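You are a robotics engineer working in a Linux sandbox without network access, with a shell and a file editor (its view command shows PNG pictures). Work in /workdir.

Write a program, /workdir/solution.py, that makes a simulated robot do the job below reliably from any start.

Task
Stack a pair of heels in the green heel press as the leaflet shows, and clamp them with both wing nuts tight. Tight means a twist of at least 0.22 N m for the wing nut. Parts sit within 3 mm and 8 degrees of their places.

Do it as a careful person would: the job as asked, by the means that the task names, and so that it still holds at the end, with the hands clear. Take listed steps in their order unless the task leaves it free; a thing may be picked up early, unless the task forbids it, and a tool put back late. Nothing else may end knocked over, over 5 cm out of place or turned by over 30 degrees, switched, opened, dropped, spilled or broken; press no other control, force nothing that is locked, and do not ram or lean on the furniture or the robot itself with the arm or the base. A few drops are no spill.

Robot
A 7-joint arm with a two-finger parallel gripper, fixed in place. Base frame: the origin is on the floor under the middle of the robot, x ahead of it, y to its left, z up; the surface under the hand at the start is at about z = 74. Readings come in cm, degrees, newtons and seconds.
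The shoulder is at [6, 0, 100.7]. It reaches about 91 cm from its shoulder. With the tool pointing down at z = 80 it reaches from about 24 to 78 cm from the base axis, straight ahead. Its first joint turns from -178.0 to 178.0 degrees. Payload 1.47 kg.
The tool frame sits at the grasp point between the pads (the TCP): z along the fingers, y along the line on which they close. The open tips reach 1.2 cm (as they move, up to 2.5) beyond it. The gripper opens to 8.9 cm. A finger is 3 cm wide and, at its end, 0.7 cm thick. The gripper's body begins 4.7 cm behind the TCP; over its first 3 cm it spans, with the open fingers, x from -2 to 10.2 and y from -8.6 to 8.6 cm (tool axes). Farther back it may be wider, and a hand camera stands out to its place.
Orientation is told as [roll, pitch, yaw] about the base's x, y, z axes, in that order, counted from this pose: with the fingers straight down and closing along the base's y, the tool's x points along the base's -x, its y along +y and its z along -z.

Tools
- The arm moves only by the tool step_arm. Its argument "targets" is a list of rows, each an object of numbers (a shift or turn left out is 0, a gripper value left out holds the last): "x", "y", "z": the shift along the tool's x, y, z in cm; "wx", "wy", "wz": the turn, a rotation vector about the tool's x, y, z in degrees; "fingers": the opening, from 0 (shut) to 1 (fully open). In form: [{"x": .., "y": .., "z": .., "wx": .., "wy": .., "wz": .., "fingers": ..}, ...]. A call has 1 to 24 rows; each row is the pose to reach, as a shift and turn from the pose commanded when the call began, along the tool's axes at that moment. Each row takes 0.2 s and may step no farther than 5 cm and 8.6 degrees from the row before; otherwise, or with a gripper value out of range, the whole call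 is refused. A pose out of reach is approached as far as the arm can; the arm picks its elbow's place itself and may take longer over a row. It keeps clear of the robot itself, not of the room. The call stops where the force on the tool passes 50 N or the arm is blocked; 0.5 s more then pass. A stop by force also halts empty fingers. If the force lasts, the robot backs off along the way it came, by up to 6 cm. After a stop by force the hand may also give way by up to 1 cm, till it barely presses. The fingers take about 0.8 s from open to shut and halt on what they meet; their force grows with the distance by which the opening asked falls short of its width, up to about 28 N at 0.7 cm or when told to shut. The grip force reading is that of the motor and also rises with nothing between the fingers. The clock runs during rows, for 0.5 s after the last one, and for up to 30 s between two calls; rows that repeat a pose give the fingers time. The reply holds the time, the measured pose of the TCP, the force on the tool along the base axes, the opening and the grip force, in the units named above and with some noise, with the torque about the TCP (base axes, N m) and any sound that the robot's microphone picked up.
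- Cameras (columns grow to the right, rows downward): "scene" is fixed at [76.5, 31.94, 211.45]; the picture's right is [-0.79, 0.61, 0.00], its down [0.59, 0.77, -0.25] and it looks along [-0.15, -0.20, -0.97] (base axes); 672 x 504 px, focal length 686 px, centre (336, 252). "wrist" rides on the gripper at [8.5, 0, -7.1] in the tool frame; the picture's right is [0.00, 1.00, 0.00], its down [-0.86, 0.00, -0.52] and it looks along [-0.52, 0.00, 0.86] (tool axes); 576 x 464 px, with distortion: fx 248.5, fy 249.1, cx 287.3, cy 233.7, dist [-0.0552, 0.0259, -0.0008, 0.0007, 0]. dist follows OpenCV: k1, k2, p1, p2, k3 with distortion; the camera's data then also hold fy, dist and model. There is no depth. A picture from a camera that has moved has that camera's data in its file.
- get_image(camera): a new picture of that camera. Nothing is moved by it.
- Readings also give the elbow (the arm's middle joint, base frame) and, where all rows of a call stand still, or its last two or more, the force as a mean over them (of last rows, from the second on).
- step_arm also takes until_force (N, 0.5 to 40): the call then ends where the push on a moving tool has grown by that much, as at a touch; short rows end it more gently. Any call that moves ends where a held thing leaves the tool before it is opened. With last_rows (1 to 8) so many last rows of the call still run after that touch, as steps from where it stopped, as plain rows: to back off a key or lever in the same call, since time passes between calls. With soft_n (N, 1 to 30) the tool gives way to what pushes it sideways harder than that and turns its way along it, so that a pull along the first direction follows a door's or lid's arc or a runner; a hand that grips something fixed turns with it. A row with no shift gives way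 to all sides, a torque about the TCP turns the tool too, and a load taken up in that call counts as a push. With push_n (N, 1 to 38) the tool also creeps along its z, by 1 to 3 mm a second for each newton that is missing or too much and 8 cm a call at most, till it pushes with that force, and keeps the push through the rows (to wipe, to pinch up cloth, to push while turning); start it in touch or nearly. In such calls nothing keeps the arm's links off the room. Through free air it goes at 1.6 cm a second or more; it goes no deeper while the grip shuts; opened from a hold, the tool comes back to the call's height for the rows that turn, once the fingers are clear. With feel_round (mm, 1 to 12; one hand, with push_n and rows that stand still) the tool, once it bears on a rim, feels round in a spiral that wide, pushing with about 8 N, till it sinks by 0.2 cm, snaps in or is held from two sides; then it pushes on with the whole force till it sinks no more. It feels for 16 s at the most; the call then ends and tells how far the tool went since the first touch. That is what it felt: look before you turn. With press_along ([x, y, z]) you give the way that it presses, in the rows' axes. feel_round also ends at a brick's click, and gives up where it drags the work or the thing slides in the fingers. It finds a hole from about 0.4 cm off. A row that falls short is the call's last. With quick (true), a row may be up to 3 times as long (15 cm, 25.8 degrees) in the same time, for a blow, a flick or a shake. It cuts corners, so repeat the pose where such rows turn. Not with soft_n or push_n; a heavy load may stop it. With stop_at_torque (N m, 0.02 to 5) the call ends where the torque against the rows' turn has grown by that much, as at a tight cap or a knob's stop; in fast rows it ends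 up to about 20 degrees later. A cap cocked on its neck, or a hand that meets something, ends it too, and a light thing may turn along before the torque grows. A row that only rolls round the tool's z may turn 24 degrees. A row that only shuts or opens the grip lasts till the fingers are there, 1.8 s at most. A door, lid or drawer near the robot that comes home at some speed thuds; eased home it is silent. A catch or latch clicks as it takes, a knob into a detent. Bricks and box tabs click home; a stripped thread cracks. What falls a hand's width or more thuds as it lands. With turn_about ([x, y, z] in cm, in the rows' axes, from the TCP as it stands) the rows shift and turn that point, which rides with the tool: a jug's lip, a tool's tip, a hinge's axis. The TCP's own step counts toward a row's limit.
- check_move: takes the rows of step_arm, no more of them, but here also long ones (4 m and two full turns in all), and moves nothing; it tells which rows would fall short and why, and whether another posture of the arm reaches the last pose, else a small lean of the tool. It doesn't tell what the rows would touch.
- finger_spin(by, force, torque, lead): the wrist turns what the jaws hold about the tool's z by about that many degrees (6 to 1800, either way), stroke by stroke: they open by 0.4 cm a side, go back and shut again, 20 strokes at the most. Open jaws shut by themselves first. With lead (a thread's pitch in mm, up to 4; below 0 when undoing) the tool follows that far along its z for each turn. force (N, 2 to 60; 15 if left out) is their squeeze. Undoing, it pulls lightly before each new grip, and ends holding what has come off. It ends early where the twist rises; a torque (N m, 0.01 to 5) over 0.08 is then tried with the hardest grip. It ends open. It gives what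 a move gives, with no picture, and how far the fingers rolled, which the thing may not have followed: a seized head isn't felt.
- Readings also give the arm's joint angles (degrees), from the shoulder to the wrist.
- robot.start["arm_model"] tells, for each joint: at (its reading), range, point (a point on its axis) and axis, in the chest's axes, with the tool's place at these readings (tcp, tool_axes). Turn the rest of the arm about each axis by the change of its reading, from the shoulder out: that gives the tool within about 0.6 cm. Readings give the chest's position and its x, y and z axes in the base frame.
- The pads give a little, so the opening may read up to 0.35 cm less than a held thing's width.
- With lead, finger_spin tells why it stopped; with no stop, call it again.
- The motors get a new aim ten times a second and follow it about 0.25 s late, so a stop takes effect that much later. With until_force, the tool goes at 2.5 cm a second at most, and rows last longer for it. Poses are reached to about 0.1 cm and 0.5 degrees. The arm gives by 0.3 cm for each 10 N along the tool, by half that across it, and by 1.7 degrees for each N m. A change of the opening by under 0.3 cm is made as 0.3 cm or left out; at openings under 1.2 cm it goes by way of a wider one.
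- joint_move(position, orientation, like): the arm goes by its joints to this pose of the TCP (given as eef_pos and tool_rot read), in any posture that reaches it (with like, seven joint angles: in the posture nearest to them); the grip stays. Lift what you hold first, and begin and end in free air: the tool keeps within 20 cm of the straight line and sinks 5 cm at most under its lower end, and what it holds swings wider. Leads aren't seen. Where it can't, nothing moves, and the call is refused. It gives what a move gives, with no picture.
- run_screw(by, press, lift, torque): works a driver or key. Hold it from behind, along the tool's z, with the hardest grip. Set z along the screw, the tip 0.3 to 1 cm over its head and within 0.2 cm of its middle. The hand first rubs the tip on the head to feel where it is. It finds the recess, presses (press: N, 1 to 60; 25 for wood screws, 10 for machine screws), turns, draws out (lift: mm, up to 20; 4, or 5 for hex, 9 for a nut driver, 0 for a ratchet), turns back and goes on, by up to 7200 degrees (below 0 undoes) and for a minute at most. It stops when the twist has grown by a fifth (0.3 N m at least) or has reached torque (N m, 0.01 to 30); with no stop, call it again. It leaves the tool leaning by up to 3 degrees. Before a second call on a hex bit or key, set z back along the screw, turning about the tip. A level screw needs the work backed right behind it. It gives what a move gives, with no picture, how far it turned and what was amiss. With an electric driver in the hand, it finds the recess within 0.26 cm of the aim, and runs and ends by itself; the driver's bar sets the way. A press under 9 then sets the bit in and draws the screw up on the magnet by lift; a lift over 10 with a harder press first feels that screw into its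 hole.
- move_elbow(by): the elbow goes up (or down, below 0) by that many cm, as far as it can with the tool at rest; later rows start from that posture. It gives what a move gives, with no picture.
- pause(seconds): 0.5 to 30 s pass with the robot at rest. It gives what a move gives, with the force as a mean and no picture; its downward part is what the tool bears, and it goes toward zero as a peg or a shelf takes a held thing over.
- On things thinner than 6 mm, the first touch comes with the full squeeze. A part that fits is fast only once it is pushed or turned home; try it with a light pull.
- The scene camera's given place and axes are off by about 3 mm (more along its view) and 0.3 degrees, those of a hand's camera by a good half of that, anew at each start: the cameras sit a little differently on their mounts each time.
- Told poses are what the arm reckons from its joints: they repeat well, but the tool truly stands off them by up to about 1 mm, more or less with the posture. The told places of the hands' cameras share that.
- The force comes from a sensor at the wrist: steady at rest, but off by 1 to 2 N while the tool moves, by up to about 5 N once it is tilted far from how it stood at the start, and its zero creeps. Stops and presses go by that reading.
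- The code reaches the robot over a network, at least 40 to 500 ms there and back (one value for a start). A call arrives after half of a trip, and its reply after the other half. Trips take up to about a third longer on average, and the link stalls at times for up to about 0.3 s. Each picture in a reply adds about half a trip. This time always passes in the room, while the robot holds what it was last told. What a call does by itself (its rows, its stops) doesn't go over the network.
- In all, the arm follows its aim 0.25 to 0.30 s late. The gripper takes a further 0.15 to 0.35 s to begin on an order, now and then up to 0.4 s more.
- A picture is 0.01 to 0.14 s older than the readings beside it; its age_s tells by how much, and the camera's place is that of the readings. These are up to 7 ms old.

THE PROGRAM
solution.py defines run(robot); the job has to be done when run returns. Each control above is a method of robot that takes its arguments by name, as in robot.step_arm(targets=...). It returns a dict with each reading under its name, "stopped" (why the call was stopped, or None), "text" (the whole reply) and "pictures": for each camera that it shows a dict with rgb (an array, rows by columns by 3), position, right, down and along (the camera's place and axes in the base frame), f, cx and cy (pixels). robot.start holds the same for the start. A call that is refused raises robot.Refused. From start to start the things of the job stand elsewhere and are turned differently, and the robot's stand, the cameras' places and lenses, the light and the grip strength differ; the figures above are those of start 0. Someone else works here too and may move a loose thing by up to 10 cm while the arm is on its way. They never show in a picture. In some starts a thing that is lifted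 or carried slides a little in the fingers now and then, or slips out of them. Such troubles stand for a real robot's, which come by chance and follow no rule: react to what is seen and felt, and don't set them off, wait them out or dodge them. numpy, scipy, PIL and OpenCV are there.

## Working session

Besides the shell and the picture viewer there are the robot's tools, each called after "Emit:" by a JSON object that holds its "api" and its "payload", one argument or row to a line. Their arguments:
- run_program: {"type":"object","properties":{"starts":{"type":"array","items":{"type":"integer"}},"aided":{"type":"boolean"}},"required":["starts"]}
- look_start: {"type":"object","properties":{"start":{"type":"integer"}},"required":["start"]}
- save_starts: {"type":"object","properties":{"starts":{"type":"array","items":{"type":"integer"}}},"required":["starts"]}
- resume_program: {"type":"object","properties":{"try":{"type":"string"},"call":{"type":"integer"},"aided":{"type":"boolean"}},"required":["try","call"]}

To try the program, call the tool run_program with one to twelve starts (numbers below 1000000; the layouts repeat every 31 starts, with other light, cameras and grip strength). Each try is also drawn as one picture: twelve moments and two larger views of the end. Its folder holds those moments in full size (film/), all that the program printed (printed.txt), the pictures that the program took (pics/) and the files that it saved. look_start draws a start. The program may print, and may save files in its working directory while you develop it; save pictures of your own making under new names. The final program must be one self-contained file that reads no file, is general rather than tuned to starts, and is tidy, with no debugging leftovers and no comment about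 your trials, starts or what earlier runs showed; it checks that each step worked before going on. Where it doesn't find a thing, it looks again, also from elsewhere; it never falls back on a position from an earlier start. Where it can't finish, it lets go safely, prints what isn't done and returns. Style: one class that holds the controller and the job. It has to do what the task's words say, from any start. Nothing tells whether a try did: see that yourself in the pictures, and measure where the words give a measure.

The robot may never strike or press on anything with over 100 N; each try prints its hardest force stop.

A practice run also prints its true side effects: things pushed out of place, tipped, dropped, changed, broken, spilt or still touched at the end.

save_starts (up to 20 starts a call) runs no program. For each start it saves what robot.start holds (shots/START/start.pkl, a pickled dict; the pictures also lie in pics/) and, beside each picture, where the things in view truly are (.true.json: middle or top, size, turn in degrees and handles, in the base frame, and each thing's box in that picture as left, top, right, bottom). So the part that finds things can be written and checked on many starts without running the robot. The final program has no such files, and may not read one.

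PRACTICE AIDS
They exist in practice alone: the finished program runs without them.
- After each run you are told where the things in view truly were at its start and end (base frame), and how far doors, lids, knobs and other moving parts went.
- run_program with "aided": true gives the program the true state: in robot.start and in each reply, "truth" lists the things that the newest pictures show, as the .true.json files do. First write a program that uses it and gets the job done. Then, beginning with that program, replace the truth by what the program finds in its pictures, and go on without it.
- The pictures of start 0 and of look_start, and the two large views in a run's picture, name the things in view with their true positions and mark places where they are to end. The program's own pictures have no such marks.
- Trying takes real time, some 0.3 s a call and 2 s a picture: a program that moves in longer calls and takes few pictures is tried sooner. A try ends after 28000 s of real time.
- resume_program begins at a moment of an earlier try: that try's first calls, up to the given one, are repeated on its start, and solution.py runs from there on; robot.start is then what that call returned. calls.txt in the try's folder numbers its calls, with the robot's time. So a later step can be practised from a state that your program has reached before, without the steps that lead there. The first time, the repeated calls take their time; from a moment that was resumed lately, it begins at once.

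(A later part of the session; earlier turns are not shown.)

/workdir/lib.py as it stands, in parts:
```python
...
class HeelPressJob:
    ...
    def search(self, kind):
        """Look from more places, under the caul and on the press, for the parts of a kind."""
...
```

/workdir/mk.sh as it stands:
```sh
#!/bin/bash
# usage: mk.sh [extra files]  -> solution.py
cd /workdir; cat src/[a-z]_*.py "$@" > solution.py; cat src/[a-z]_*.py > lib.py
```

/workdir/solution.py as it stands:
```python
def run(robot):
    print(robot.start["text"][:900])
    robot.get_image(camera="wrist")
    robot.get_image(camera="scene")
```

```bash
cd /workdir && python3 - <<'EOF'
L=[l.split() for l in open('/workdir/runs/054_start241/calls.txt')]
s='';pic=0;prev=0
for i,l in enumerate(L):
    t=float(l[1]); k={'joint_move':'J','get_image':'P','step_arm':'s'}.get(l[3],l[3])
    if k=='P': pic+=1
    if i>=360:
        if k=='P': s+=' [P%d #%s] '%(pic+1,l[0])
        else: s+='%s%.1f,'%(k,t-prev)
    prev=t
print(s)
EOF
ls runs/054_start241/pics | tail -4
```

```text
J1.7, [P83 #362] J3.6, [P84 #364] s2.5,s1.0,s2.4,s2.6,s1.0,s2.0,s1.8, [P85 #372] J1.7,J3.6,s2.2,s2.7,s1.2,s1.8, [P86 #379] J2.7, [P87 #381] J4.5, [P88 #383] s2.3,s0.9,s2.6,s2.5,s1.1,s1.4,s1.4,s1.6,s1.6, [P89 #393] J2.5,s1.6, [P90 #396] J3.2,s0.9, [P91 #399] J3.4,s0.8, [P92 #402] J3.8,s0.9, [P93 #405] J4.3, [P94 #407] J3.4, [P95 #409] s2.6,s0.9,s2.6,s2.9,s1.0,s1.7,s1.7, [P96 #417] J6.0,J1.8,s3.0,s2.6,s1.2,s1.9, [P97 #424] J3.0,J1.0, [P98 #427] J4.5, [P99 #429] s2.6,s0.8,s2.6,s2.6,s1.0,s1.3,s1.4, [P100 #437] J4.7,s1.2, [P101 #440] s1.2, [P102 #442] s1.2,s2.3,s7.6,s3.9,s3.9,s3.3,s2.2,s1.8,J2.4, [P103 #452] J4.9,s1.4,s4.8,s1.8,J1.8, [P104 #458] J2.8, [P105 #460] s2.9,s0.8,s2.6,s2.5,s1.0,s1.4,s1.6, [P106 #468] J3.4,s2.3,s1.7,s1.3,s1.8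, [P107 #474] J2.8, [P108 #476] J4.3,J3.0, [P109 #479] s2.3,s0.8,s2.4,s2.3,s1.0,s2.0,s1.3,s1.6,s1.6, [P110 #489] J6.2,s1.4, [P111 #492] J2.7,s0.8, [P112 #495] J3.7,s0.8, [P113 #498] J4.0,s0.8, [P114 #501] J2.6, [P115 #503] J4.5, [P116 #505] s3.1,s0.9,s2.4,s1.9,s1.1,s1.5,s1.4, [P117 #513] J1.6,s2.2,s2.6,s1.3,s1.8, [P118 #519] J2.7, [P119 #521] J6.0,J1.0, [P120 #524] s2.7,s0.9,s2.4,s2.2,s1.1,s2.0,s1.6, [P121 #532] J1.8,J1.7,J1.7,J1.1,s2.2,s2.7,s1.2,s1.9, [P122 #541] J2.5, [P123 #543] J2.9, [P124 #545] s2.5,s0.8,s2.4,s2.4,s1.0,s1.2,s1.7, [P125 #553] J4.0,s1.3, [P126 #556] s1.3, [P127 #558] s1.1,s3.4,s7.3,s4.0,s3.8,s3.1,s1.8,s1.8,s1.1,s0.8,J4.4,s3.0,s1.1,s1.6,s6.6,s1.5,s2.4,s1.0,s1.7,s5.4,s1.6,s2.6,s1.0,s2.0,s4.6,s2.0,s2.4,s1.1,s1.8,s5.1,s1.6,s2.6,s1.0,s1.4,s4.3,s1.4,s2.5,s1.0,s1.4,s4.9,s1.5,s2.4,s1.1,s1.6,s4.6,s1.9,s2.4,s1.0,s1.7,s5.0,s1.4,s2.5,s1.0,s1.7,s5.8,s1.9,s2.6,s1.1,s1.6,s5.8,s1.7,s1.2,s0.9,J1.1,J4.5,s3.0,s1.0,s1.7,s5.6,s1.7,s2.5,s1.0,s1.7,s4.2,s1.8,s2.5,s1.0,s1.6,s5.1,s1.9,s2.5,s1.0,s1.7,s4.6,s1.4,s2.5,s1.0,s1.7,s5.0,s1.8,s2.5,s1.0,s1.6,s4.3,s1.4,s2.4,s1.1,s1.6,s6.8,s1.7,s2.4,s1.1,s1.6,s7.0,s2.4,s2.5,s1.1,s1.6,s6.8,s2.4,s2.6,s1.0,s1.4,s5.2,s1.7,s2.4,s1.1,s1.4,s3.8,s3.5,s1.8,s1.5,s1.2,s0.9,J1.1,J2.3,s3.1,s1.0,s1.4,s4.3,s3.1,s1.8,s1.7,s0.8,s1.0,s1.7,s4.6,s2.9,s8.9,s6.8,s1.6,s1.3,s0.8,J1.2,J2.1,s3.0,s1.0,s1.7,s1.0,s6.4,s2.8,s2.0,s0.8,s1.0,s1.7,s1.0,s7.6,s4.2,s1.6,s1.2,s0.9,J1.6,s3.0,s1.1,s1.8,s0.9,s6.0,s2.1,s1.2,s1.5,s2.4,s1.0,s1.9,s1.6,s4.2,s1.4,s1.2,s0.9,J2.9,s3.0,s1.1,s1.4,s0.9,s5.3,s5.2,s2.2,s6.5,s1.0,s2.0,s0.8,s1.0,s1.7,s1.6,s6.7,s1.9,s1.3,s0.8,J4.7,J1.0,s3.0,s1.0,s1.7,s2.0,s1.8,s1.4,s3.0,
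608_wrist.json
608_wrist.png
610_wrist.json
610_wrist.png
```

Emit:
{"api": "resume_program", "payload": {
  "try": "054_start241",
  "call": 485
}}

```text
start 241: the program ran to its end; ended at 853 s after 2 calls; force stops 0; side effects: hp nut1 is still touched; picture: runs/060_start241/film.png
truly, at the start (base frame, cm): dark lift middle [57.4, -0.5, 74.4], turned 163.0 degrees; dark lift middle [72.9, -35.5, 74.4], turned -4.0 degrees; pale lift middle [53.1, -26.5, 74.4], turned 8.0 degrees; pale lift middle [66.8, 1.5, 74.4], turned -91.0 degrees; oxblood lift middle [36.9, -23.7, 74.4], turned 87.0 degrees; oxblood lift middle [36.1, -0.5, 74.4], turned 121.0 degrees; tan lift middle [53.4, -13.1, 74.4], turned -167.0 degrees; tan lift middle [65.2, -37.3, 74.4], turned -91.0 degrees; rubber top piece middle [54.5, 7.8, 74.4], turned 13.0 degrees; rubber top piece middle [45.8, -39.2, 74.4], turned -160.0 degrees; wooden caul middle [41.9, -4.2, 74.6], turned 67.0 degrees; pressure bar middle [76.4, -11.8, 75.6], turned -90.0 degrees; wing nut middle [74.8, 5.5, 74.8], turned 101.0 degrees; wing nut middle [53.2, -42.9, 74.8], turned -81.0 degrees
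truly, at the end (base frame, cm): dark lift middle [62.1, -14.0, 76.0], turned -91.0 degrees; dark lift middle [62.0, -22.0, 76.0], turned -90.0 degrees; pale lift middle [61.9, -14.0, 76.8], turned -90.0 degrees; pale lift middle [61.9, -22.0, 76.8], turned -90.0 degrees; oxblood lift middle [61.7, -21.9, 77.6], turned -90.0 degrees; oxblood lift middle [61.7, -14.0, 77.6], turned -90.0 degrees; tan lift middle [61.2, -9.9, 77.4], turned -99.0 degrees; tan lift middle [61.6, -22.0, 78.4], turned -91.0 degrees; rubber top piece middle [61.4, -14.0, 78.7], turned -90.0 degrees; rubber top piece middle [61.5, -21.9, 79.2], turned -90.0 degrees; wooden caul middle [61.6, -18.0, 80.2], turned 90.0 degrees; pressure bar middle [61.5, -18.0, 81.2], turned -90.0 degrees; wing nut middle [61.5, -7.5, 83.4], turned -99.0 degrees; wing nut middle [42.1, -29.5, 75.3], turned -146.0 degrees; bar rest middle [73.1, -11.8, 74.6], turned -90.0 degrees
time: 852.3
eef_pos: [43.66, -28.44, 77.04]
tool_rot: [-0.3, 62.9, -146.4]
wrist_force: [3.0, -0.9, 2.1]
mean force: [2.96, -1.37, 1.47]
wrist_torque: [0.04, 0.31, 0.38]
grip_width: 0.36
finger_force: 19.4
joint angles: [-80.9, 34.8, 21.5, 123.8, 65.7, 57.5, -150.4]
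elbow: [11.19, -20.21, 122.01]
joints allow a turn about the tool's z of: [330.0, -110.0]
chest position: [-0.0, -0.01, 100.71]
chest axes: [[1.0, 0.0, 0.0], [0.0, 1.0, 0.0], [0.0, 0.0, 1.0]]
```

```bash
cd /workdir && ./mk.sh dbg/trace.py && python3 -c "import ast;ast.parse(open('solution.py').read())" && df -h /workdir | tail -1 && cat lg.sh
```

```text
/dev/vda        252G  9.3G   72G  12% /
#!/bin/bash
# usage: lg.sh RUNPREFIX [pattern]
for d in runs/$1*; do echo "== $d"; grep -E "${2:-DROP|HUNT|MISHAP|Error|Stop|END}" $d/log.txt | grep -v "on purpose" | cut -c1-${W:-190} | head -${N:-30}; done
```

Emit:
{"api": "run_program", "payload": {
  "starts": [265,268,272,246,247,248,249,250,251,252,253,254]
}}

```text
start 265: the program ran to its end; ended at 1442 s after 670 calls; force stops 0; side effects: none; picture: runs/061_start265/film.png
truly, at the start (base frame, cm): dark lift middle [42.5, -9.6, 74.4], turned -122.0 degrees; dark lift middle [74.5, -32.7, 74.4], turned 42.0 degrees; pale lift middle [48.6, -30.7, 74.4], turned -109.0 degrees; pale lift middle [53.3, -20.7, 74.4], turned -174.0 degrees; oxblood lift middle [38.1, -31.6, 74.4], turned 113.0 degrees; oxblood lift middle [54.2, -3.9, 74.4], turned 159.0 degrees; tan lift middle [49.0, -41.9, 74.4], turned -61.0 degrees; tan lift middle [62.4, -40.4, 74.4], turned -53.0 degrees; rubber top piece middle [68.9, 10.6, 74.4], turned 121.0 degrees; rubber top piece middle [43.2, 5.7, 74.4], turned 138.0 degrees; wooden caul middle [50.0, -31.7, 75.4], turned -60.0 degrees; pressure bar middle [75.1, -14.4, 75.6], turned -88.0 degrees; wing nut middle [87.6, 6.0, 74.8], turned 137.0 degrees; wing nut middle [72.1, -44.4, 74.8], turned -27.0 degrees; right toe half middle [49.2, 20.9,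 76.2], turned -90.0 degrees; bar rest middle [71.8, -14.5, 74.6], turned -88.0 degrees
truly, at the end (base frame, cm): dark lift middle [62.0, -22.0, 76.0], turned -90.0 degrees; dark lift middle [62.0, -14.0, 76.0], turned -91.0 degrees; pale lift middle [61.9, -14.0, 76.8], turned -90.0 degrees; pale lift middle [61.9, -22.0, 76.8], turned -90.0 degrees; oxblood lift middle [61.7, -21.9, 77.6], turned -90.0 degrees; oxblood lift middle [61.7, -14.0, 77.6], turned -90.0 degrees; tan lift middle [61.6, -22.0, 78.4], turned -90.0 degrees; tan lift middle [61.6, -14.0, 78.4], turned -90.0 degrees; rubber top piece middle [61.5, -22.0, 79.2], turned -90.0 degrees; rubber top piece middle [61.5, -14.0, 79.2], turned -91.0 degrees; wooden caul middle [61.5, -18.0, 80.2], turned 90.0 degrees; pressure bar middle [61.5, -18.0, 81.2], turned -90.0 degrees; wing nut middle [61.5, -7.5, 82.7], turned -64.0 degrees; wing nut middle [61.5, -28.5, 82.7], turned 102.0 degrees; bar rest middle [71.8, -14.5, 74.6], turned -88.0 degrees; leaflet middle [89.9, -19.7, 87.3], turned -90.0 degrees

start 268: the program ran to its end; ended at 1462 s after 661 calls; force stops 0; side effects: none; picture: runs/061_start268/film.png
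truly, at the start (base frame, cm): dark lift middle [70.3, 18.3, 74.4], turned -93.0 degrees; dark lift middle [36.7, -12.7, 74.4], turned -108.0 degrees; pale lift middle [36.2, 14.8, 74.4], turned 9.0 degrees; pale lift middle [70.7, -5.0, 74.4], turned -149.0 degrees; oxblood lift middle [28.3, 15.6, 74.4], turned -102.0 degrees; oxblood lift middle [71.3, -14.8, 74.4], turned 43.0 degrees; tan lift middle [25.9, -4.4, 74.4], turned 139.0 degrees; tan lift middle [34.7, -3.7, 74.4], turned 170.0 degrees; rubber top piece middle [67.3, 3.8, 74.4], turned -53.0 degrees; rubber top piece middle [32.2, 4.5, 74.4], turned 76.0 degrees; wooden caul middle [53.8, 15.2, 74.6], turned 148.0 degrees; pressure bar middle [50.9, -20.7, 75.6], turned -178.0 degrees; wing nut middle [81.7, -2.8, 74.8], turned -126.0 degrees; wing nut middle [23.7, -12.0, 74.8], turned -65.0 degrees
truly, at the end (base frame, cm): dark lift middle [48.1, -7.0, 76.0], turned -180.0 degrees; dark lift middle [56.0, -7.0, 76.0], turned -180.0 degrees; pale lift middle [56.1, -6.8, 76.8], turned -180.0 degrees; pale lift middle [48.1, -6.8, 76.8], turned -180.0 degrees; oxblood lift middle [56.1, -6.7, 77.6], turned -180.0 degrees; oxblood lift middle [48.0, -6.6, 77.6], turned -180.0 degrees; tan lift middle [48.0, -6.6, 78.4], turned 180.0 degrees; tan lift middle [56.1, -6.5, 78.4], turned -180.0 degrees; rubber top piece middle [48.0, -6.5, 79.2], turned 180.0 degrees; rubber top piece middle [56.0, -6.4, 79.2], turned -180.0 degrees; wooden caul middle [52.0, -6.5, 80.2], turned 0.0 degrees; pressure bar middle [52.0, -6.5, 81.2], turned -180.0 degrees; wing nut middle [62.5, -6.5, 82.7], turned -60.0 degrees; wing nut middle [41.5, -6.5, 82.7], turned -82.0 degrees; bar rest middle [50.8, -17.4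, 74.6], turned -178.0 degrees; leaflet middle [52.1, -34.2, 87.3], turned 180.0 degrees

start 272: the program ran to its end; ended at 1304 s after 678 calls; force stops 0; side effects: none; picture: runs/061_start272/film.png
truly, at the start (base frame, cm): dark lift middle [57.4, -0.5, 74.4], turned 163.0 degrees; dark lift middle [72.9, -35.5, 74.4], turned -4.0 degrees; pale lift middle [53.1, -26.5, 74.4], turned 8.0 degrees; pale lift middle [66.8, 1.5, 74.4], turned -91.0 degrees; oxblood lift middle [36.9, -23.7, 74.4], turned 87.0 degrees; oxblood lift middle [36.1, -0.5, 74.4], turned 121.0 degrees; tan lift middle [53.4, -13.1, 74.4], turned -167.0 degrees; tan lift middle [65.2, -37.3, 74.4], turned -91.0 degrees; rubber top piece middle [54.5, 7.8, 74.4], turned 13.0 degrees; rubber top piece middle [45.8, -39.2, 74.4], turned -160.0 degrees; wooden caul middle [41.9, -4.2, 74.6], turned 67.0 degrees; pressure bar middle [76.4, -11.8, 75.6], turned -90.0 degrees; wing nut middle [74.8, 5.5, 74.8], turned 101.0 degrees; wing nut middle [53.2, -42.9, 74.8], turned -81.0 degrees
truly, at the end (base frame, cm): dark lift middle [62.0, -22.0, 76.0], turned -91.0 degrees; dark lift middle [62.0, -14.0, 76.0], turned -90.0 degrees; pale lift middle [61.9, -14.0, 76.8], turned -90.0 degrees; pale lift middle [61.9, -22.0, 76.8], turned -91.0 degrees; oxblood lift middle [61.7, -14.0, 77.6], turned -90.0 degrees; oxblood lift middle [61.7, -22.0, 77.6], turned -91.0 degrees; tan lift middle [61.6, -13.9, 78.4], turned -90.0 degrees; tan lift middle [61.6, -22.0, 78.4], turned -91.0 degrees; rubber top piece middle [61.5, -22.0, 79.2], turned -91.0 degrees; rubber top piece middle [61.5, -13.9, 79.2], turned -90.0 degrees; wooden caul middle [61.6, -18.0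, 80.2], turned 90.0 degrees; pressure bar middle [61.5, -18.0, 81.2], turned 90.0 degrees; wing nut middle [61.5, -7.5, 82.7], turned 124.0 degrees; wing nut middle [61.5, -28.5, 82.7], turned 97.0 degrees; bar rest middle [73.1, -11.8, 74.6], turned -90.0 degrees; leaflet middle [89.6, -18.0, 87.3], turned -90.0 degrees
Trying again: the pale lift slipped out of the fingers.
Trying again: the wing nut slipped out of the fingers.

start 246: the program ran to its end; ended at 1472 s after 638 calls; force stops 0; side effects: none; picture: runs/061_start246/film.png
truly, at the start (base frame, cm): dark lift middle [52.1, 10.6, 74.4], turned -134.0 degrees; dark lift middle [73.3, -10.3, 74.4], turned -76.0 degrees; pale lift middle [38.4, 12.2, 74.4], turned -35.0 degrees; pale lift middle [67.6, 27.4, 74.4], turned 112.0 degrees; oxblood lift middle [50.6, -7.5, 74.4], turned -2.0 degrees; oxblood lift middle [40.3, 0.2, 74.4], turned 120.0 degrees; tan lift middle [31.7, 21.6, 74.4], turned 66.0 degrees; tan lift middle [62.6, -12.7, 74.4], turned -157.0 degrees; rubber top piece middle [68.6, 40.3, 74.4], turned -66.0 degrees; rubber top piece middle [43.8, 39.0, 74.4], turned -33.0 degrees; wooden caul middle [41.2, 1.3, 75.4], turned -7.0 degrees; pressure bar middle [76.4, 14.5, 75.6], turned -88.0 degrees; wing nut middle [55.0, 25.7, 74.8], turned -83.0 degrees; wing nut middle [83.9, -13.9, 74.8], turned -156.0 degrees; right toe half middle [49.2, 50.9, 76.2], turned -90.0 degrees
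truly, at the end (base frame, cm): dark lift middle [62.0, 16.0, 76.0], turned -90.0 degrees; dark lift middle [62.0, 8.1, 76.0], turned -90.0 degrees; pale lift middle [61.9, 8.1, 76.8], turned -90.0 degrees; pale lift middle [61.9, 16.1, 76.8], turned -90.0 degrees; oxblood lift middle [61.7, 8.0, 77.6], turned -89.0 degrees; oxblood lift middle [61.7, 16.1, 77.6], turned -90.0 degrees; tan lift middle [61.6, 8.0, 78.4], turned -89.0 degrees; tan lift middle [61.6, 16.1, 78.4], turned -90.0 degrees; rubber top piece middle [61.5, 8.0, 79.2], turned -89.0 degrees; rubber top piece middle [61.4, 16.0, 79.2], turned -90.0 degrees; wooden caul middle [61.5, 12.0, 80.2], turned -90.0 degrees; pressure bar middle [61.5, 12.0, 81.2], turned -90.0 degrees; wing nut middle [61.5, 22.5, 82.7], turned 154.0 degrees; wing nut middle [61.5, 1.5, 82.7], turned 105.0 degrees; bar rest middle [73.1, 14.4, 74.6], turned -88.0 degrees; leaflet middle [89.6, 12.0, 87.3], turned -90.0 degrees

start 247: the program ran to its end; ended at 1254 s after 633 calls; force stops 0; side effects: none; picture: runs/061_start247/film.png
truly, at the start (base frame, cm): dark lift middle [66.5, 19.3, 74.4], turned 121.0 degrees; dark lift middle [32.5, 1.8, 74.4], turned -125.0 degrees; pale lift middle [34.6, 26.5, 74.4], turned 50.0 degrees; pale lift middle [65.7, 33.6, 74.4], turned 139.0 degrees; oxblood lift middle [37.4, 18.1, 74.4], turned -100.0 degrees; oxblood lift middle [77.0, 23.3, 74.4], turned 96.0 degrees; tan lift middle [55.0, 25.4, 74.4], turned 89.0 degrees; tan lift middle [28.1, 14.1, 74.4], turned 107.0 degrees; rubber top piece middle [68.2, 10.4, 74.4], turned -99.0 degrees; rubber top piece middle [57.2, 16.0, 74.4], turned -69.0 degrees; wooden caul middle [35.7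, 16.1, 75.4], turned 178.0 degrees; pressure bar middle [55.2, -5.4, 75.6], turned -174.0 degrees; wing nut middle [78.1, -9.8, 74.8], turned 143.0 degrees; wing nut middle [25.4, -9.9, 74.8], turned -54.0 degrees
truly, at the end (base frame, cm): dark lift middle [56.0, 8.0, 76.0], turned -180.0 degrees; dark lift middle [48.0, 8.0, 76.0], turned -180.0 degrees; pale lift middle [48.0, 8.1, 76.8], turned -180.0 degrees; pale lift middle [56.0, 8.2, 76.8], turned -180.0 degrees; oxblood lift middle [56.0, 8.3, 77.6], turned 180.0 degrees; oxblood lift middle [48.0, 8.3, 77.6], turned -180.0 degrees; tan lift middle [56.0, 8.4, 78.4], turned 180.0 degrees; tan lift middle [48.0, 8.5, 78.4], turned -180.0 degrees; rubber top piece middle [56.1, 8.5, 79.2], turned -180.0 degrees; rubber top piece middle [48.0, 8.5, 79.2], turned -180.0 degrees; wooden caul middle [52.1, 8.5, 80.2], turned 0.0 degrees; pressure bar middle [52.1, 8.5, 81.2], turned -180.0 degrees; wing nut middle [62.5, 8.5, 82.7], turned 129.0 degrees; wing nut middle [41.5, 8.5, 82.7], turned -41.0 degrees; bar rest middle [54.8, -2.1, 74.6], turned -174.0 degrees; leaflet middle [52.0, -19.6, 87.3], turned 180.0 degrees

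start 248: the program ran to its end; ended at 1405 s after 639 calls; force stops 0; side effects: none; picture: runs/061_start248/film.png
truly, at the start (base frame, cm): dark lift middle [76.5, 11.8, 74.4], turned 18.0 degrees; dark lift middle [27.0, -17.0, 74.4], turned 73.0 degrees; pale lift middle [61.3, 13.1, 74.4], turned -110.0 degrees; pale lift middle [70.0, -4.6, 74.4], turned -142.0 degrees; oxblood lift middle [25.9, -7.8, 74.4], turned -116.0 degrees; oxblood lift middle [48.7, 18.4, 74.4], turned 57.0 degrees; tan lift middle [52.6, 2.0, 74.4], turned 49.0 degrees; tan lift middle [32.4, 10.7, 74.4], turned 11.0 degrees; rubber top piece middle [67.1, -12.9, 74.4], turned -78.0 degrees; rubber top piece middle [40.6, 1.3, 74.4], turned 46.0 degrees; wooden caul middle [57.9, 8.8, 75.0], turned -5.0 degrees; pressure bar middle [53.4, -20.3, 75.6], turned 176.0 degrees; wing nut middle [75.7, -16.5, 74.8], turned -10.0 degrees; wing nut middle [35.0, -13.5, 74.8], turned -168.0 degrees
truly, at the end (base frame, cm): dark lift middle [56.0, -7.0, 76.0], turned 180.0 degrees; dark lift middle [48.0, -7.0, 76.0], turned 179.0 degrees; pale lift middle [56.1, -6.8, 76.8], turned -180.0 degrees; pale lift middle [48.1, -6.9, 76.8], turned -180.0 degrees; oxblood lift middle [48.0, -6.7, 77.6], turned 180.0 degrees; oxblood lift middle [56.1, -6.7, 77.6], turned -180.0 degrees; tan lift middle [48.0, -6.5, 78.4], turned -179.0 degrees; tan lift middle [56.1, -6.5, 78.4], turned -180.0 degrees; rubber top piece middle [48.0, -6.5, 79.2], turned -180.0 degrees; rubber top piece middle [56.0, -6.4, 79.2], turned -180.0 degrees; wooden caul middle [52.1, -6.5, 80.2], turned 0.0 degrees; pressure bar middle [52.1, -6.5, 81.2], turned 0.0 degrees; wing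 nut middle [62.5, -6.5, 82.7], turned 119.0 degrees; wing nut middle [41.5, -6.5, 82.7], turned 109.0 degrees; bar rest middle [53.6, -17.0, 74.6], turned 176.0 degrees; leaflet middle [52.0, -34.6, 87.3], turned 180.0 degrees

start 249: the program ran to its end; ended at 1303 s after 622 calls; force stops 0; side effects: none; picture: runs/061_start249/film.png
truly, at the start (base frame, cm): dark lift middle [40.2, -13.9, 74.4], turned 172.0 degrees; dark lift middle [72.7, -34.0, 74.4], turned 76.0 degrees; pale lift middle [45.4, -38.7, 74.4], turned -33.0 degrees; pale lift middle [65.0, -0.8, 74.4], turned 87.0 degrees; oxblood lift middle [64.0, -43.2, 74.4], turned 175.0 degrees; oxblood lift middle [58.5, 15.5, 74.4], turned -2.0 degrees; tan lift middle [56.4, -2.4, 74.4], turned 173.0 degrees; tan lift middle [45.5, -27.7, 74.4], turned 171.0 degrees; rubber top piece middle [74.9, 2.2, 74.4], turned 137.0 degrees; rubber top piece middle [38.0, -25.5, 74.4], turned -8.0 degrees; wooden caul middle [48.5, 0.5, 74.6], turned -164.0 degrees; pressure bar middle [75.5, -16.2, 75.6], turned -84.0 degrees; wing nut middle [69.0, 10.6, 74.8], turned 131.0 degrees; wing nut middle [51.8, -21.1, 74.8], turned 163.0 degrees
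truly, at the end (base frame, cm): dark lift middle [62.1, -22.0, 76.0], turned -89.0 degrees; dark lift middle [62.0, -14.0, 76.0], turned -90.0 degrees; pale lift middle [61.9, -14.0, 76.8], turned -90.0 degrees; pale lift middle [61.9, -22.0, 76.8], turned -89.0 degrees; oxblood lift middle [61.8, -22.0, 77.6], turned -89.0 degrees; oxblood lift middle [61.7, -14.0, 77.6], turned -90.0 degrees; tan lift middle [61.6, -14.0, 78.4], turned -90.0 degrees; tan lift middle [61.6, -21.9, 78.4], turned -89.0 degrees; rubber top piece middle [61.5, -21.9, 79.2], turned -89.0 degrees; rubber top piece middle [61.4, -14.0, 79.2], turned -91.0 degrees; wooden caul middle [61.5, -18.0, 80.2], turned 90.0 degrees; pressure bar middle [61.6, -18.0, 81.2], turned 90.0 degrees; wing nut middle [61.5, -7.5, 82.7], turned 115.0 degrees; wing nut middle [61.5, -28.5, 82.7], turned -87.0 degrees; bar rest middle [72.2, -16.5, 74.6], turned -84.0 degrees; leaflet middle [89.6, -18.0, 87.3], turned -90.0 degrees

start 250: the program ran to its end; ended at 1476 s after 731 calls; force stops 0; side effects: none; picture: runs/061_start250/film.png
truly, at the start (base frame, cm): dark lift middle [68.7, -31.3, 74.4], turned 19.0 degrees; dark lift middle [25.9, -32.7, 74.4], turned -38.0 degrees; pale lift middle [42.4, -2.3, 74.4], turned 99.0 degrees; pale lift middle [56.8, -47.6, 74.4], turned -161.0 degrees; oxblood lift middle [39.0, -22.2, 74.4], turned 131.0 degrees; oxblood lift middle [64.2, -23.3, 74.4], turned -114.0 degrees; tan lift middle [53.3, -37.3, 74.4], turned 69.0 degrees; tan lift middle [28.2, -19.0, 74.4], turned -66.0 degrees; rubber top piece middle [47.4, -53.3, 74.4], turned -149.0 degrees; rubber top piece middle [47.7, -29.4, 74.4], turned -92.0 degrees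; wooden caul middle [12.6, -30.4, 74.6], turned -143.0 degrees; pressure bar middle [31.5, -48.4, 75.6], turned 137.0 degrees; wing nut middle [52.8, -63.7, 74.8], turned 166.0 degrees; wing nut middle [48.8, -12.4, 74.8], turned 156.0 degrees
truly, at the end (base frame, cm): dark lift middle [39.7, -35.4, 76.0], turned 135.0 degrees; dark lift middle [45.2, -41.0, 76.0], turned 134.0 degrees; pale lift middle [39.7, -35.3, 76.8], turned 135.0 degrees; pale lift middle [45.4, -40.9, 76.8], turned 135.0 degrees; oxblood lift middle [39.9, -35.2, 77.6], turned 135.0 degrees; oxblood lift middle [45.5, -40.8, 77.6], turned 135.0 degrees; tan lift middle [40.0, -35.0, 78.4], turned 135.0 degrees; tan lift middle [45.6, -40.7, 78.4], turned 135.0 degrees; rubber top piece middle [45.7, -40.6, 79.2], turned 135.0 degrees; rubber top piece middle [40.0, -35.0, 79.2], turned 135.0 degrees; wooden caul middle [42.8, -37.9, 80.2], turned -45.0 degrees; pressure bar middle [42.8, -37.9, 81.2], turned 135.0 degrees; wing nut middle [50.2, -45.2, 82.7], turned -104.0 degrees; wing nut middle [35.4, -30.4, 82.7], turned -101.0 degrees; bar rest middle [33.8, -46.0, 74.6], turned 137.0 degrees; leaflet middle [23.0, -57.7, 87.3], turned 135.0 degrees
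Trying again: the fingers missed the tan lift.
Trying again: the rubber top piece slipped out of the fingers.

start 251: the program ran to its end; ended at 1283 s after 602 calls; force stops 0; side effects: none; picture: runs/061_start251/film.png
truly, at the start (base frame, cm): dark lift middle [71.4, 3.4, 74.4], turned 124.0 degrees; dark lift middle [26.8, -12.4, 74.4], turned 24.0 degrees; pale lift middle [42.7, 16.4, 74.4], turned 175.0 degrees; pale lift middle [76.4, -7.7, 74.4], turned 50.0 degrees; oxblood lift middle [30.6, 0.1, 74.4], turned -149.0 degrees; oxblood lift middle [36.2, 8.5, 74.4], turned 99.0 degrees; tan lift middle [62.7, 8.8, 74.4], turned 100.0 degrees; tan lift middle [39.1, 26.5, 74.4], turned -3.0 degrees; rubber top piece middle [78.1, 12.2, 74.4], turned -107.0 degrees; rubber top piece middle [54.3, 7.2, 74.4], turned 134.0 degrees; wooden caul middle [57.9, 19.9, 75.0], turned 132.0 degrees; pressure bar middle [52.0, -17.3, 75.6], turned 180.0 degrees; wing nut middle [65.6, -11.2, 74.8], turned -51.0 degrees; wing nut middle [40.1, -10.4, 74.8], turned 69.0 degrees; leaflet middle [52.0, -29.6, 87.3], turned 180.0 degrees; bar rest middle [52.0, -14.0, 74.6], turned 180.0 degrees
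truly, at the end (base frame, cm): dark lift middle [56.1, -2.0, 76.0], turned -180.0 degrees; dark lift middle [48.0, -1.9, 76.0], turned -179.0 degrees; pale lift middle [56.1, -1.8, 76.8], turned -180.0 degrees; pale lift middle [48.1, -1.8, 76.8], turned -179.0 degrees; oxblood lift middle [48.0, -1.7, 77.6], turned 180.0 degrees; oxblood lift middle [56.1, -1.7, 77.6], turned -180.0 degrees; tan lift middle [48.1, -1.5, 78.4], turned -180.0 degrees; tan lift middle [56.0, -1.6, 78.4], turned -180.0 degrees; rubber top piece middle [48.1, -1.4, 79.2], turned -180.0 degrees; rubber top piece middle [56.0, -1.4, 79.2], turned 180.0 degrees; wooden caul middle [52.1, -1.4, 80.2], turned 0.0 degrees; pressure bar middle [52.1, -1.5, 81.2], turned 180.0 degrees; wing nut middle [62.5, -1.5, 82.7], turned 122.0 degrees; wing nut middle [41.5, -1.5, 82.7], turned -64.0 degrees; bar rest middle [52.0, -14.0, 74.6], turned -180.0 degrees; leaflet middle [52.0, -29.6, 87.3], turned 180.0 degrees

start 252: the program ran to its end; ended at 1348 s after 669 calls; force stops 0; side effects: none; picture: runs/061_start252/film.png
truly, at the start (base frame, cm): dark lift middle [86.3, 5.6, 74.4], turned -23.0 degrees; dark lift middle [36.8, -10.3, 74.4], turned -177.0 degrees; pale lift middle [73.0, 26.3, 74.4], turned 180.0 degrees; pale lift middle [72.9, 16.7, 74.4], turned 53.0 degrees; oxblood lift middle [43.2, 2.5, 74.4], turned 78.0 degrees; oxblood lift middle [83.2, 27.3, 74.4], turned -64.0 degrees; tan lift middle [44.8, 11.4, 74.4], turned 72.0 degrees; tan lift middle [57.1, 24.3, 74.4], turned 118.0 degrees; rubber top piece middle [81.8, -3.6, 74.4], turned -18.0 degrees; rubber top piece middle [57.2, 13.5, 74.4], turned -121.0 degrees; wooden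 caul middle [62.0, -6.2, 75.8], turned 180.0 degrees; pressure bar middle [62.0, -12.3, 75.6], turned 180.0 degrees; wing nut middle [77.7, 8.0, 74.8], turned -154.0 degrees; wing nut middle [48.5, 24.7, 74.8], turned -4.0 degrees; bar rest middle [62.0, -9.0, 74.6], turned 180.0 degrees
truly, at the end (base frame, cm): dark lift middle [66.1, 3.0, 76.0], turned -180.0 degrees; dark lift middle [58.1, 3.0, 76.0], turned -180.0 degrees; pale lift middle [66.0, 3.2, 76.8], turned -180.0 degrees; pale lift middle [58.1, 3.2, 76.8], turned -180.0 degrees; oxblood lift middle [66.0, 3.3, 77.6], turned -180.0 degrees; oxblood lift middle [58.1, 3.3, 77.6], turned -180.0 degrees; tan lift middle [58.1, 3.5, 78.4], turned -180.0 degrees; tan lift middle [66.1, 3.5, 78.4], turned -180.0 degrees; rubber top piece middle [58.0, 3.6, 79.2], turned -180.0 degrees; rubber top piece middle [66.1, 3.5, 79.2], turned 180.0 degrees; wooden caul middle [62.0, 3.5, 80.2], turned 180.0 degrees; pressure bar middle [62.1, 3.5, 81.2], turned -180.0 degrees; wing nut middle [72.5, 3.5, 82.7], turned -55.0 degrees; wing nut middle [51.5, 3.5, 82.7], turned -52.0 degrees; bar rest middle [62.0, -9.0, 74.6], turned 180.0 degrees; leaflet middle [62.0, -24.6, 87.3], turned 180.0 degrees
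Trying again: the wing nut slipped out of the fingers.
Trying again: the wing nut is no longer where it was.

start 253: the program ran to its end; ended at 1290 s after 726 calls; force stops 0; side effects: none; picture: runs/061_start253/film.png
truly, at the start (base frame, cm): dark lift middle [51.1, 27.6, 74.4], turned -144.0 degrees; dark lift middle [37.0, 0.2, 74.4], turned 90.0 degrees; pale lift middle [39.9, 17.4, 74.4], turned -93.0 degrees; pale lift middle [73.3, -2.9, 74.4], turned -140.0 degrees; oxblood lift middle [40.6, 33.9, 74.4], turned 75.0 degrees; oxblood lift middle [76.7, 32.2, 74.4], turned 18.0 degrees; tan lift middle [54.9, 16.2, 74.4], turned -174.0 degrees; tan lift middle [25.6, 25.5, 74.4], turned -34.0 degrees; rubber top piece middle [85.8, 3.3, 74.4], turned -142.0 degrees; rubber top piece middle [27.7, 5.1, 74.4], turned 118.0 degrees; wooden caul middle [69.6, 19.2, 74.6], turned -63.0 degrees; pressure bar middle [51.4, -6.7, 75.6], turned 179.0 degrees; wing nut middle [63.3, -1.0, 74.8], turned -152.0 degrees; wing nut middle [25.1, -11.8, 74.8], turned -15.0 degrees
truly, at the end (base frame, cm): dark lift middle [48.1, 8.0, 76.0], turned -180.0 degrees; dark lift middle [56.0, 8.0, 76.0], turned 180.0 degrees; pale lift middle [56.0, 8.2, 76.8], turned 180.0 degrees; pale lift middle [48.1, 8.2, 76.8], turned -180.0 degrees; oxblood lift middle [48.1, 8.3, 77.6], turned -180.0 degrees; oxblood lift middle [56.0, 8.3, 77.6], turned 180.0 degrees; tan lift middle [48.0, 8.5, 78.4], turned -180.0 degrees; tan lift middle [56.0, 8.5, 78.4], turned 180.0 degrees; rubber top piece middle [48.0, 8.5, 79.2], turned -180.0 degrees; rubber top piece middle [56.0, 8.6, 79.2], turned 180.0 degrees; wooden caul middle [52.0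, 8.5, 80.2], turned 180.0 degrees; pressure bar middle [52.0, 8.6, 81.2], turned -180.0 degrees; wing nut middle [41.5, 8.5, 82.7], turned -39.0 degrees; wing nut middle [62.5, 8.5, 82.7], turned -46.0 degrees; bar rest middle [51.5, -3.4, 74.6], turned 179.0 degrees; leaflet middle [52.0, -19.6, 87.3], turned 180.0 degrees

start 254: the program ran to its end; ended at 1170 s after 610 calls; force stops 0; side effects: none; picture: runs/061_start254/film.png
truly, at the start (base frame, cm): dark lift middle [85.5, -10.0, 74.4], turned -34.0 degrees; dark lift middle [40.3, -12.2, 74.4], turned 88.0 degrees; pale lift middle [63.0, 11.3, 74.4], turned -65.0 degrees; pale lift middle [51.5, 17.0, 74.4], turned -58.0 degrees; oxblood lift middle [37.0, -4.3, 74.4], turned -96.0 degrees; oxblood lift middle [40.8, 17.9, 74.4], turned 20.0 degrees; tan lift middle [53.6, 2.8, 74.4], turned -9.0 degrees; tan lift middle [32.1, -20.2, 74.4], turned 50.0 degrees; rubber top piece middle [75.0, -13.7, 74.4], turned 62.0 degrees; rubber top piece middle [35.5, 3.4, 74.4], turned 149.0 degrees; wooden caul middle [57.2, -14.3, 75.8], turned -179.0 degrees; pressure bar middle [57.4, -20.4, 75.6], turned -179.0 degrees; wing nut middle [80.4, 9.3, 74.8], turned -20.0 degrees; wing nut middle [39.8, -23.7, 75.2], turned -149.0 degrees; bar rest middle [57.3, -17.1, 74.6], turned -179.0 degrees; leaflet middle [65.9, -33.8, 87.3], turned 179.0 degrees
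truly, at the end (base frame, cm): dark lift middle [61.1, -7.0, 76.0], turned 180.0 degrees; dark lift middle [53.1, -7.0, 76.0], turned -180.0 degrees; pale lift middle [53.1, -6.9, 76.8], turned -180.0 degrees; pale lift middle [61.0, -6.9, 76.8], turned 180.0 degrees; oxblood lift middle [53.0, -6.6, 77.6], turned 180.0 degrees; oxblood lift middle [61.0, -6.7, 77.6], turned -180.0 degrees; tan lift middle [53.0, -6.6, 78.4], turned 180.0 degrees; tan lift middle [61.0, -6.5, 78.4], turned 180.0 degrees; rubber top piece middle [61.0, -6.4, 79.2], turned 180.0 degrees; rubber top piece middle [53.0, -6.5, 79.2], turned -180.0 degrees; wooden caul middle [57.1, -6.5, 80.2], turned 0.0 degrees; pressure bar middle [57.1, -6.5, 81.2], turned 180.0 degrees; wing nut middle [67.5, -6.5, 82.7], turned 118.0 degrees; wing nut middle [46.5, -6.5, 82.7], turned 115.0 degrees; bar rest middle [57.3, -17.1, 74.6], turned -179.0 degrees; leaflet middle [65.9, -33.8, 87.3], turned 179.0 degrees
Trying again: the wing nut slipped out of the fingers.
```

```bash
cd /workdir && python3 - <<'EOF'
import re,glob,numpy as np
for d in sorted(glob.glob('runs/061_start*')):
    T=open(d+'/log.txt').read().split('\n')
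    F=[];tq=[];last=None
    for l in T:
        m=re.search(r'#(\d+) .* F\[(.*?)\] T\[(.*?)\]',l)
        if m:
            F.append((np.linalg.norm(eval(m[2])),int(m[1])))
            if 'stop_at_torque' in l: last=eval(m[3])[2]
        if l.startswith('  stroke'): tq.append((l.split()[1],l.split()[2],l.split()[4].split('>')[1],l.split()[5],last))
    print(d[-3:],'Fmax %.0f @%d'%max(F),'settle',sum('SETTLE' in l for l in T),'refused',sum('REFUSED' in l for l in T),tq[-2:],[l for l in T if 'SOUND' in l][:2])
EOF
grep -h "^press" runs/061_start265/log.txt runs/061_start254/log.txt | cut -c1-260; grep -h "^known" runs/061*/log.txt | cut -c1-150; tail -12 runs/061_start265/log.txt | cut -c1-230
```

```text
246 Fmax 11 @362 settle 0 refused 0 [('x62', 'T0.42', '0.005', 'True', 0.24), ('x62', 'T0.42', '-0.005', 'True', 0.17)] []
247 Fmax 11 @393 settle 0 refused 2 [('x42', 'T0.42', '0.003', 'True', 0.22), ('x63', 'T0.42', '0.001', 'True', 0.19)] []
248 Fmax 8 @387 settle 0 refused 0 [('x62', 'T0.42', '0.003', 'True', 0.15), ('x41', 'T0.42', '0.002', 'True', 0.26)] []
249 Fmax 9 @127 settle 0 refused 0 [('x61', 'T0.42', '0.001', 'True', 0.2), ('x61', 'T0.42', '0.002', 'True', 0.17)] []
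250 Fmax 15 @140 settle 0 refused 2 [('x50', 'T0.42', '0.002', 'True', 0.18), ('x35', 'T0.42', '0.003', 'True', 0.23)] []
251 Fmax 11 @37 settle 0 refused 0 [('x62', 'T0.42', '0.002', 'True', 0.16), ('x41', 'T0.42', '-0.002', 'True', 0.19)] []
252 Fmax 9 @131 settle 0 refused 1 [('x72', 'T0.42', '0.003', 'True', 0.16), ('x51', 'T0.42', '0.003', 'True', 0.19)] []
253 Fmax 6 @175 settle 0 refused 0 [('x41', 'T0.42', '0.004', 'True', 0.19), ('x62', 'T0.42', '0.003', 'True', 0.14)] []
254 Fmax 10 @293 settle 0 refused 0 [('x46', 'T0.42', '0.003', 'True', 0.17), ('x67', 'T0.42', '0.002', 'True', 0.22)] ['SOUND 332 heard: thud']
265 Fmax 8 @56 settle 0 refused 0 [('x62', 'T0.42', '0.005', 'True', 0.16), ('x62', 'T0.42', '0.002', 'True', 0.2)] []
268 Fmax 9 @418 settle 0 refused 0 [('x42', 'T0.42', '-0.002', 'True', 0.2), ('x63', 'T0.42', '0.003', 'True', 0.12)] []
272 Fmax 9 @39 settle 0 refused 0 [('x62', 'T0.42', '0.003', 'True', 0.16), ('x62', 'T0.42', '0.007', 'True', 0.13)] []
press (61.53 -18.19 73.93 y-90.0 t0.0) mount [-0.04  0.09 -0.29 -0.06  0.07  0.  ] leaflets ['(80.29 -19.85 73.85 y-90.3 t0.0)', '(79.77 36.76 73.89 y-90.2 t0.0)']
press (56.96 -6.48 74.02 y-179.8 t0.0) mount [ 0.03  0.02 -0.03  0.12  0.01 -0.01] leaflets ['(65.94 -24.19 73.93 y179.2 t0.0)', '(111.79 -24.97 74.06 y179.9 t0.0)']
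known ['wood', 'pres', 'dark', 'dark', 'pale', 'pale', 'oxbl', 'rubb', 'rubb', 'wing', 'wing', 'tan ', 'tan '] rack (73.10 14.43 74.00 y92.1 t0.0)
known ['wood', 'pres', 'dark', 'dark', 'pale', 'pale', 'tan ', 'rubb', 'rubb', 'wing', 'tan ', 'oxbl', 'wing'] rack (54.98 -2.15 74.00 y6.5 t0.0)
known ['wood', 'pres', 'dark', 'dark', 'pale', 'pale', 'oxbl', 'oxbl', 'tan ', 'tan ', 'rubb', 'rubb', 'wing', 'wing'] rack (53.54 -17.00 74.00 y175.7
known ['wood', 'pres', 'dark', 'dark', 'pale', 'pale', 'oxbl', 'tan ', 'tan ', 'rubb', 'rubb', 'wing', 'wing', 'oxbl'] rack (72.21 -16.60 74.00 y95.5 
known ['pres', 'dark', 'dark', 'pale', 'oxbl', 'oxbl', 'tan ', 'tan ', 'rubb', 'rubb', 'wing', 'wood', 'pale', 'wing'] rack (33.88 -45.88 74.00 y136.6
known ['pres', 'dark', 'dark', 'pale', 'oxbl', 'oxbl', 'tan ', 'tan ', 'rubb', 'rubb', 'wing', 'wing', 'wood', 'pale'] rack (51.93 -14.05 74.00 y0.1 t
known ['wood', 'pres', 'dark', 'dark', 'pale', 'pale', 'oxbl', 'oxbl', 'tan ', 'tan ', 'rubb', 'rubb', 'wing', 'wing'] rack (62.06 -9.18 74.00 y0.1 t0
known ['wood', 'pres', 'dark', 'dark', 'pale', 'pale', 'oxbl', 'oxbl', 'tan ', 'tan ', 'rubb', 'wing', 'wing', 'rubb'] rack (51.40 -3.37 74.00 y-1.1 t
known ['wood', 'pres', 'dark', 'pale', 'oxbl', 'tan ', 'tan ', 'rubb', 'rubb', 'wing', 'wing', 'pale', 'oxbl', 'dark'] rack (57.29 -17.18 74.00 y1.2 t
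known ['wood', 'pres', 'dark', 'dark', 'pale', 'oxbl', 'oxbl', 'tan ', 'tan ', 'rubb', 'rubb', 'wing', 'wing'] rack (71.88 -14.67 74.00 y91.9 t0.0)
known ['wood', 'pres', 'dark', 'dark', 'pale', 'pale', 'oxbl', 'oxbl', 'tan ', 'tan ', 'rubb', 'rubb', 'wing', 'wing'] rack (50.82 -17.41 74.00 y1.7 t
known ['pres', 'dark', 'dark', 'pale', 'pale', 'oxbl', 'tan ', 'tan ', 'rubb', 'rubb', 'wing', 'wood', 'oxbl', 'wing'] rack (73.21 -11.73 74.00 y90.2 
      #661 step (3, {'y': -0.02, 'z': -2.56})  t1423 [61.43, -28.68, 87.14] [-0.4, -0.2, -100.1] F[-0.5, -0.2, -0.2] T[0.02, -0.09, 0.01] w5.75 
      #662 step (1, {'fingers': 0.65})  t1424 [61.42, -28.68, 87.11] [-0.5, -0.2, -100.1] F[-0.5, -0.1, 0.0] T[0.0, -0.1, 0.01] w5.75 
      #663 join   t1426 [61.47, -7.73, 90.08] [-0.1, -0.2, -75.3] F[-0.6, 0.2, 0.3] T[-0.02, -0.11, 0.02] w5.75  q [  -8   21    0  101    0   58 -112] dq 0
      #664 step (12, {'x': 0.04, 'y': 0.08, 'z': 5.23, 'wx': -0.1, 'wy': 0.2, 'wz': 0.04}) {'until_force': 5} t1429 [61.6, -7.64, 84.84] [0.3, 0.4, -75.4] F[-0.8, -0.2, 0.3] T[0.01, -0.13, 0.01] w5.75 
      #665 step (2, {'x': -0.04, 'y': -0.08, 'z': 0.29, 'wx': 0.3, 'wy': -0.4, 'wz': -0.06})  t1430 [61.5, -7.66, 84.52] [-0.2, -0.1, -75.4] F[-0.3, -0.4, 0.1] T[0.04, -0.05, 0.02] w5.75 
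      #666 step (1, {'fingers': 0.0})  t1432 [61.5, -7.66, 84.55] [-0.2, -0.1, -75.4] F[-0.6, -0.2, 0.4] T[0.01, -0.05, 0.01] w1.68 
      #667 step (12, {'wz': 28.75}) {'stop_at_torque': 0.09} t1434 [61.5, -7.66, 84.55] [-0.3, -0.1, -84.4] F[-0.4, 0.3, 0.2] T[0.03, -0.07, -0.04] w1.60 stopped in row 6: the torque grew by the amount asked; the commanded p
      #668 step (23, {'wz': 16.0}) {'stop_at_torque': np.float64(0.48)} t1436 [61.5, -7.64, 84.55] [-0.4, -0.1, -85.9] F[-0.8, -0.1, 0.1] T[0.09, -0.13, 0.2] w1.60 stopped in row 5: the torque grew by the amount asked; the command
      #669 step (1, {'fingers': 0.65})  t1438 [61.5, -7.66, 84.55] [-0.4, -0.1, -86.2] F[-0.6, -0.4, 0.1] T[0.05, -0.09, 0.01] w5.75 
  stroke x62 T0.42 gap 0.002->0.002 True
      #670 step (11, {'x': -0.03, 'y': -0.1, 'z': -15.0})  t1441 [61.49, -7.67, 99.6] [-0.3, -0.1, -86.1] F[-1.2, -0.2, 0.6] T[0.01, -0.19, 0.01] w5.75 
END cpu 116
```

View /workdir/runs/061_start265/film.png

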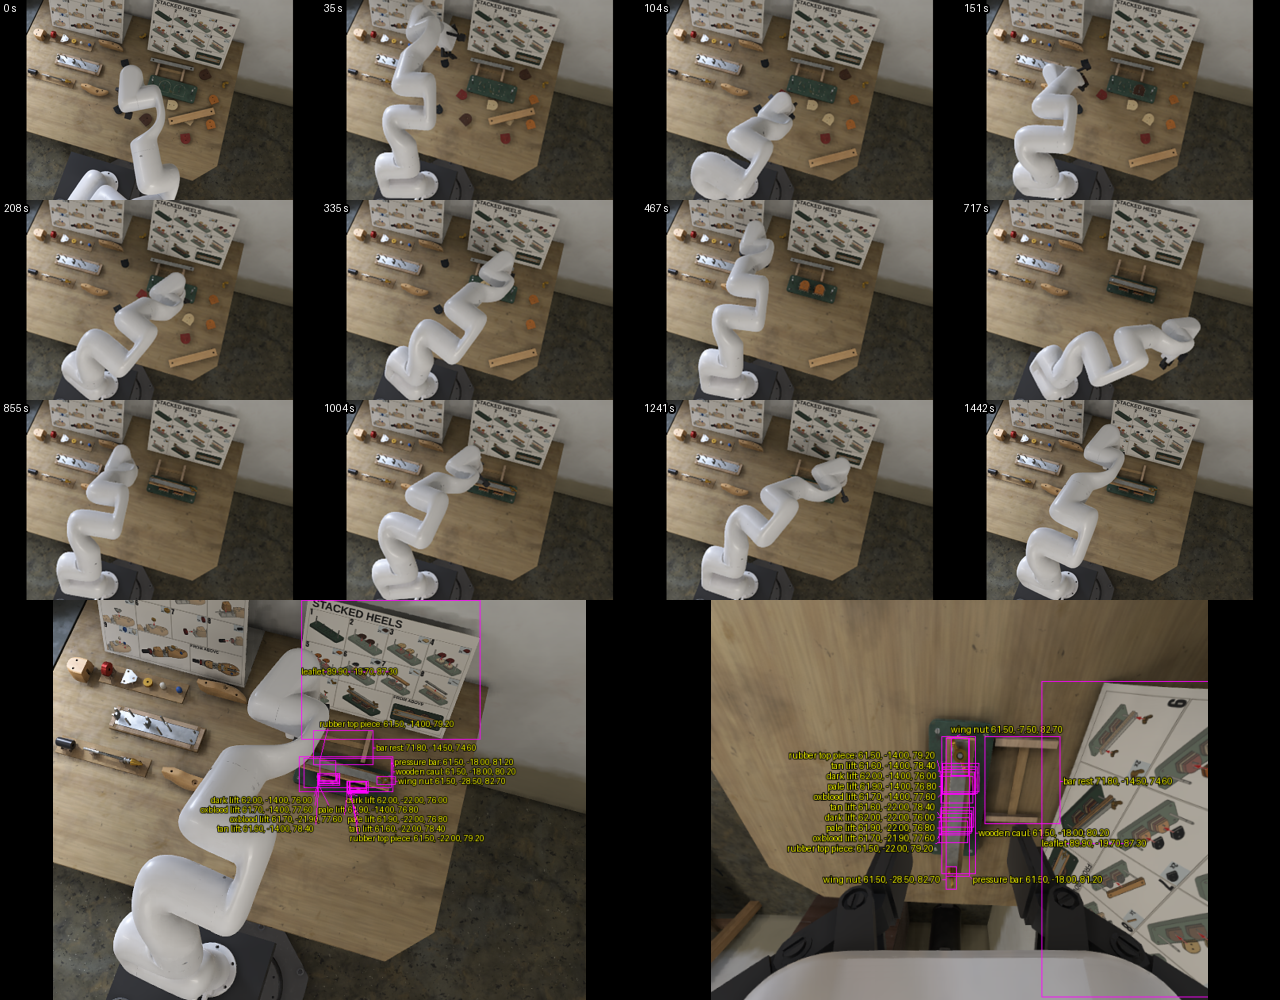

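```bash
cd /workdir && cat > solution.py <<'EOF'
def run(robot):
    r = robot.start
    print("w", r["grip_width"], "yaw", r["tool_rot"][2], "Tz", r["wrist_torque"][2])
    r = robot.step_arm(targets=[{"fingers": 0}])
    out = []
    for i in range(40):
        r = robot.step_arm(targets=[{"wz": 0.5}])
        out.append("%.1f:%.2f" % (r["tool_rot"][2], r["wrist_torque"][2]))
        if r["wrist_torque"][2] > 0.6:
            break
    print(" ".join(out))
    robot.step_arm(targets=[{"fingers": 0.65}])
    robot.step_arm(targets=[{"z": -4}, {"z": -8}])
EOF
```

```text
(no output)
```

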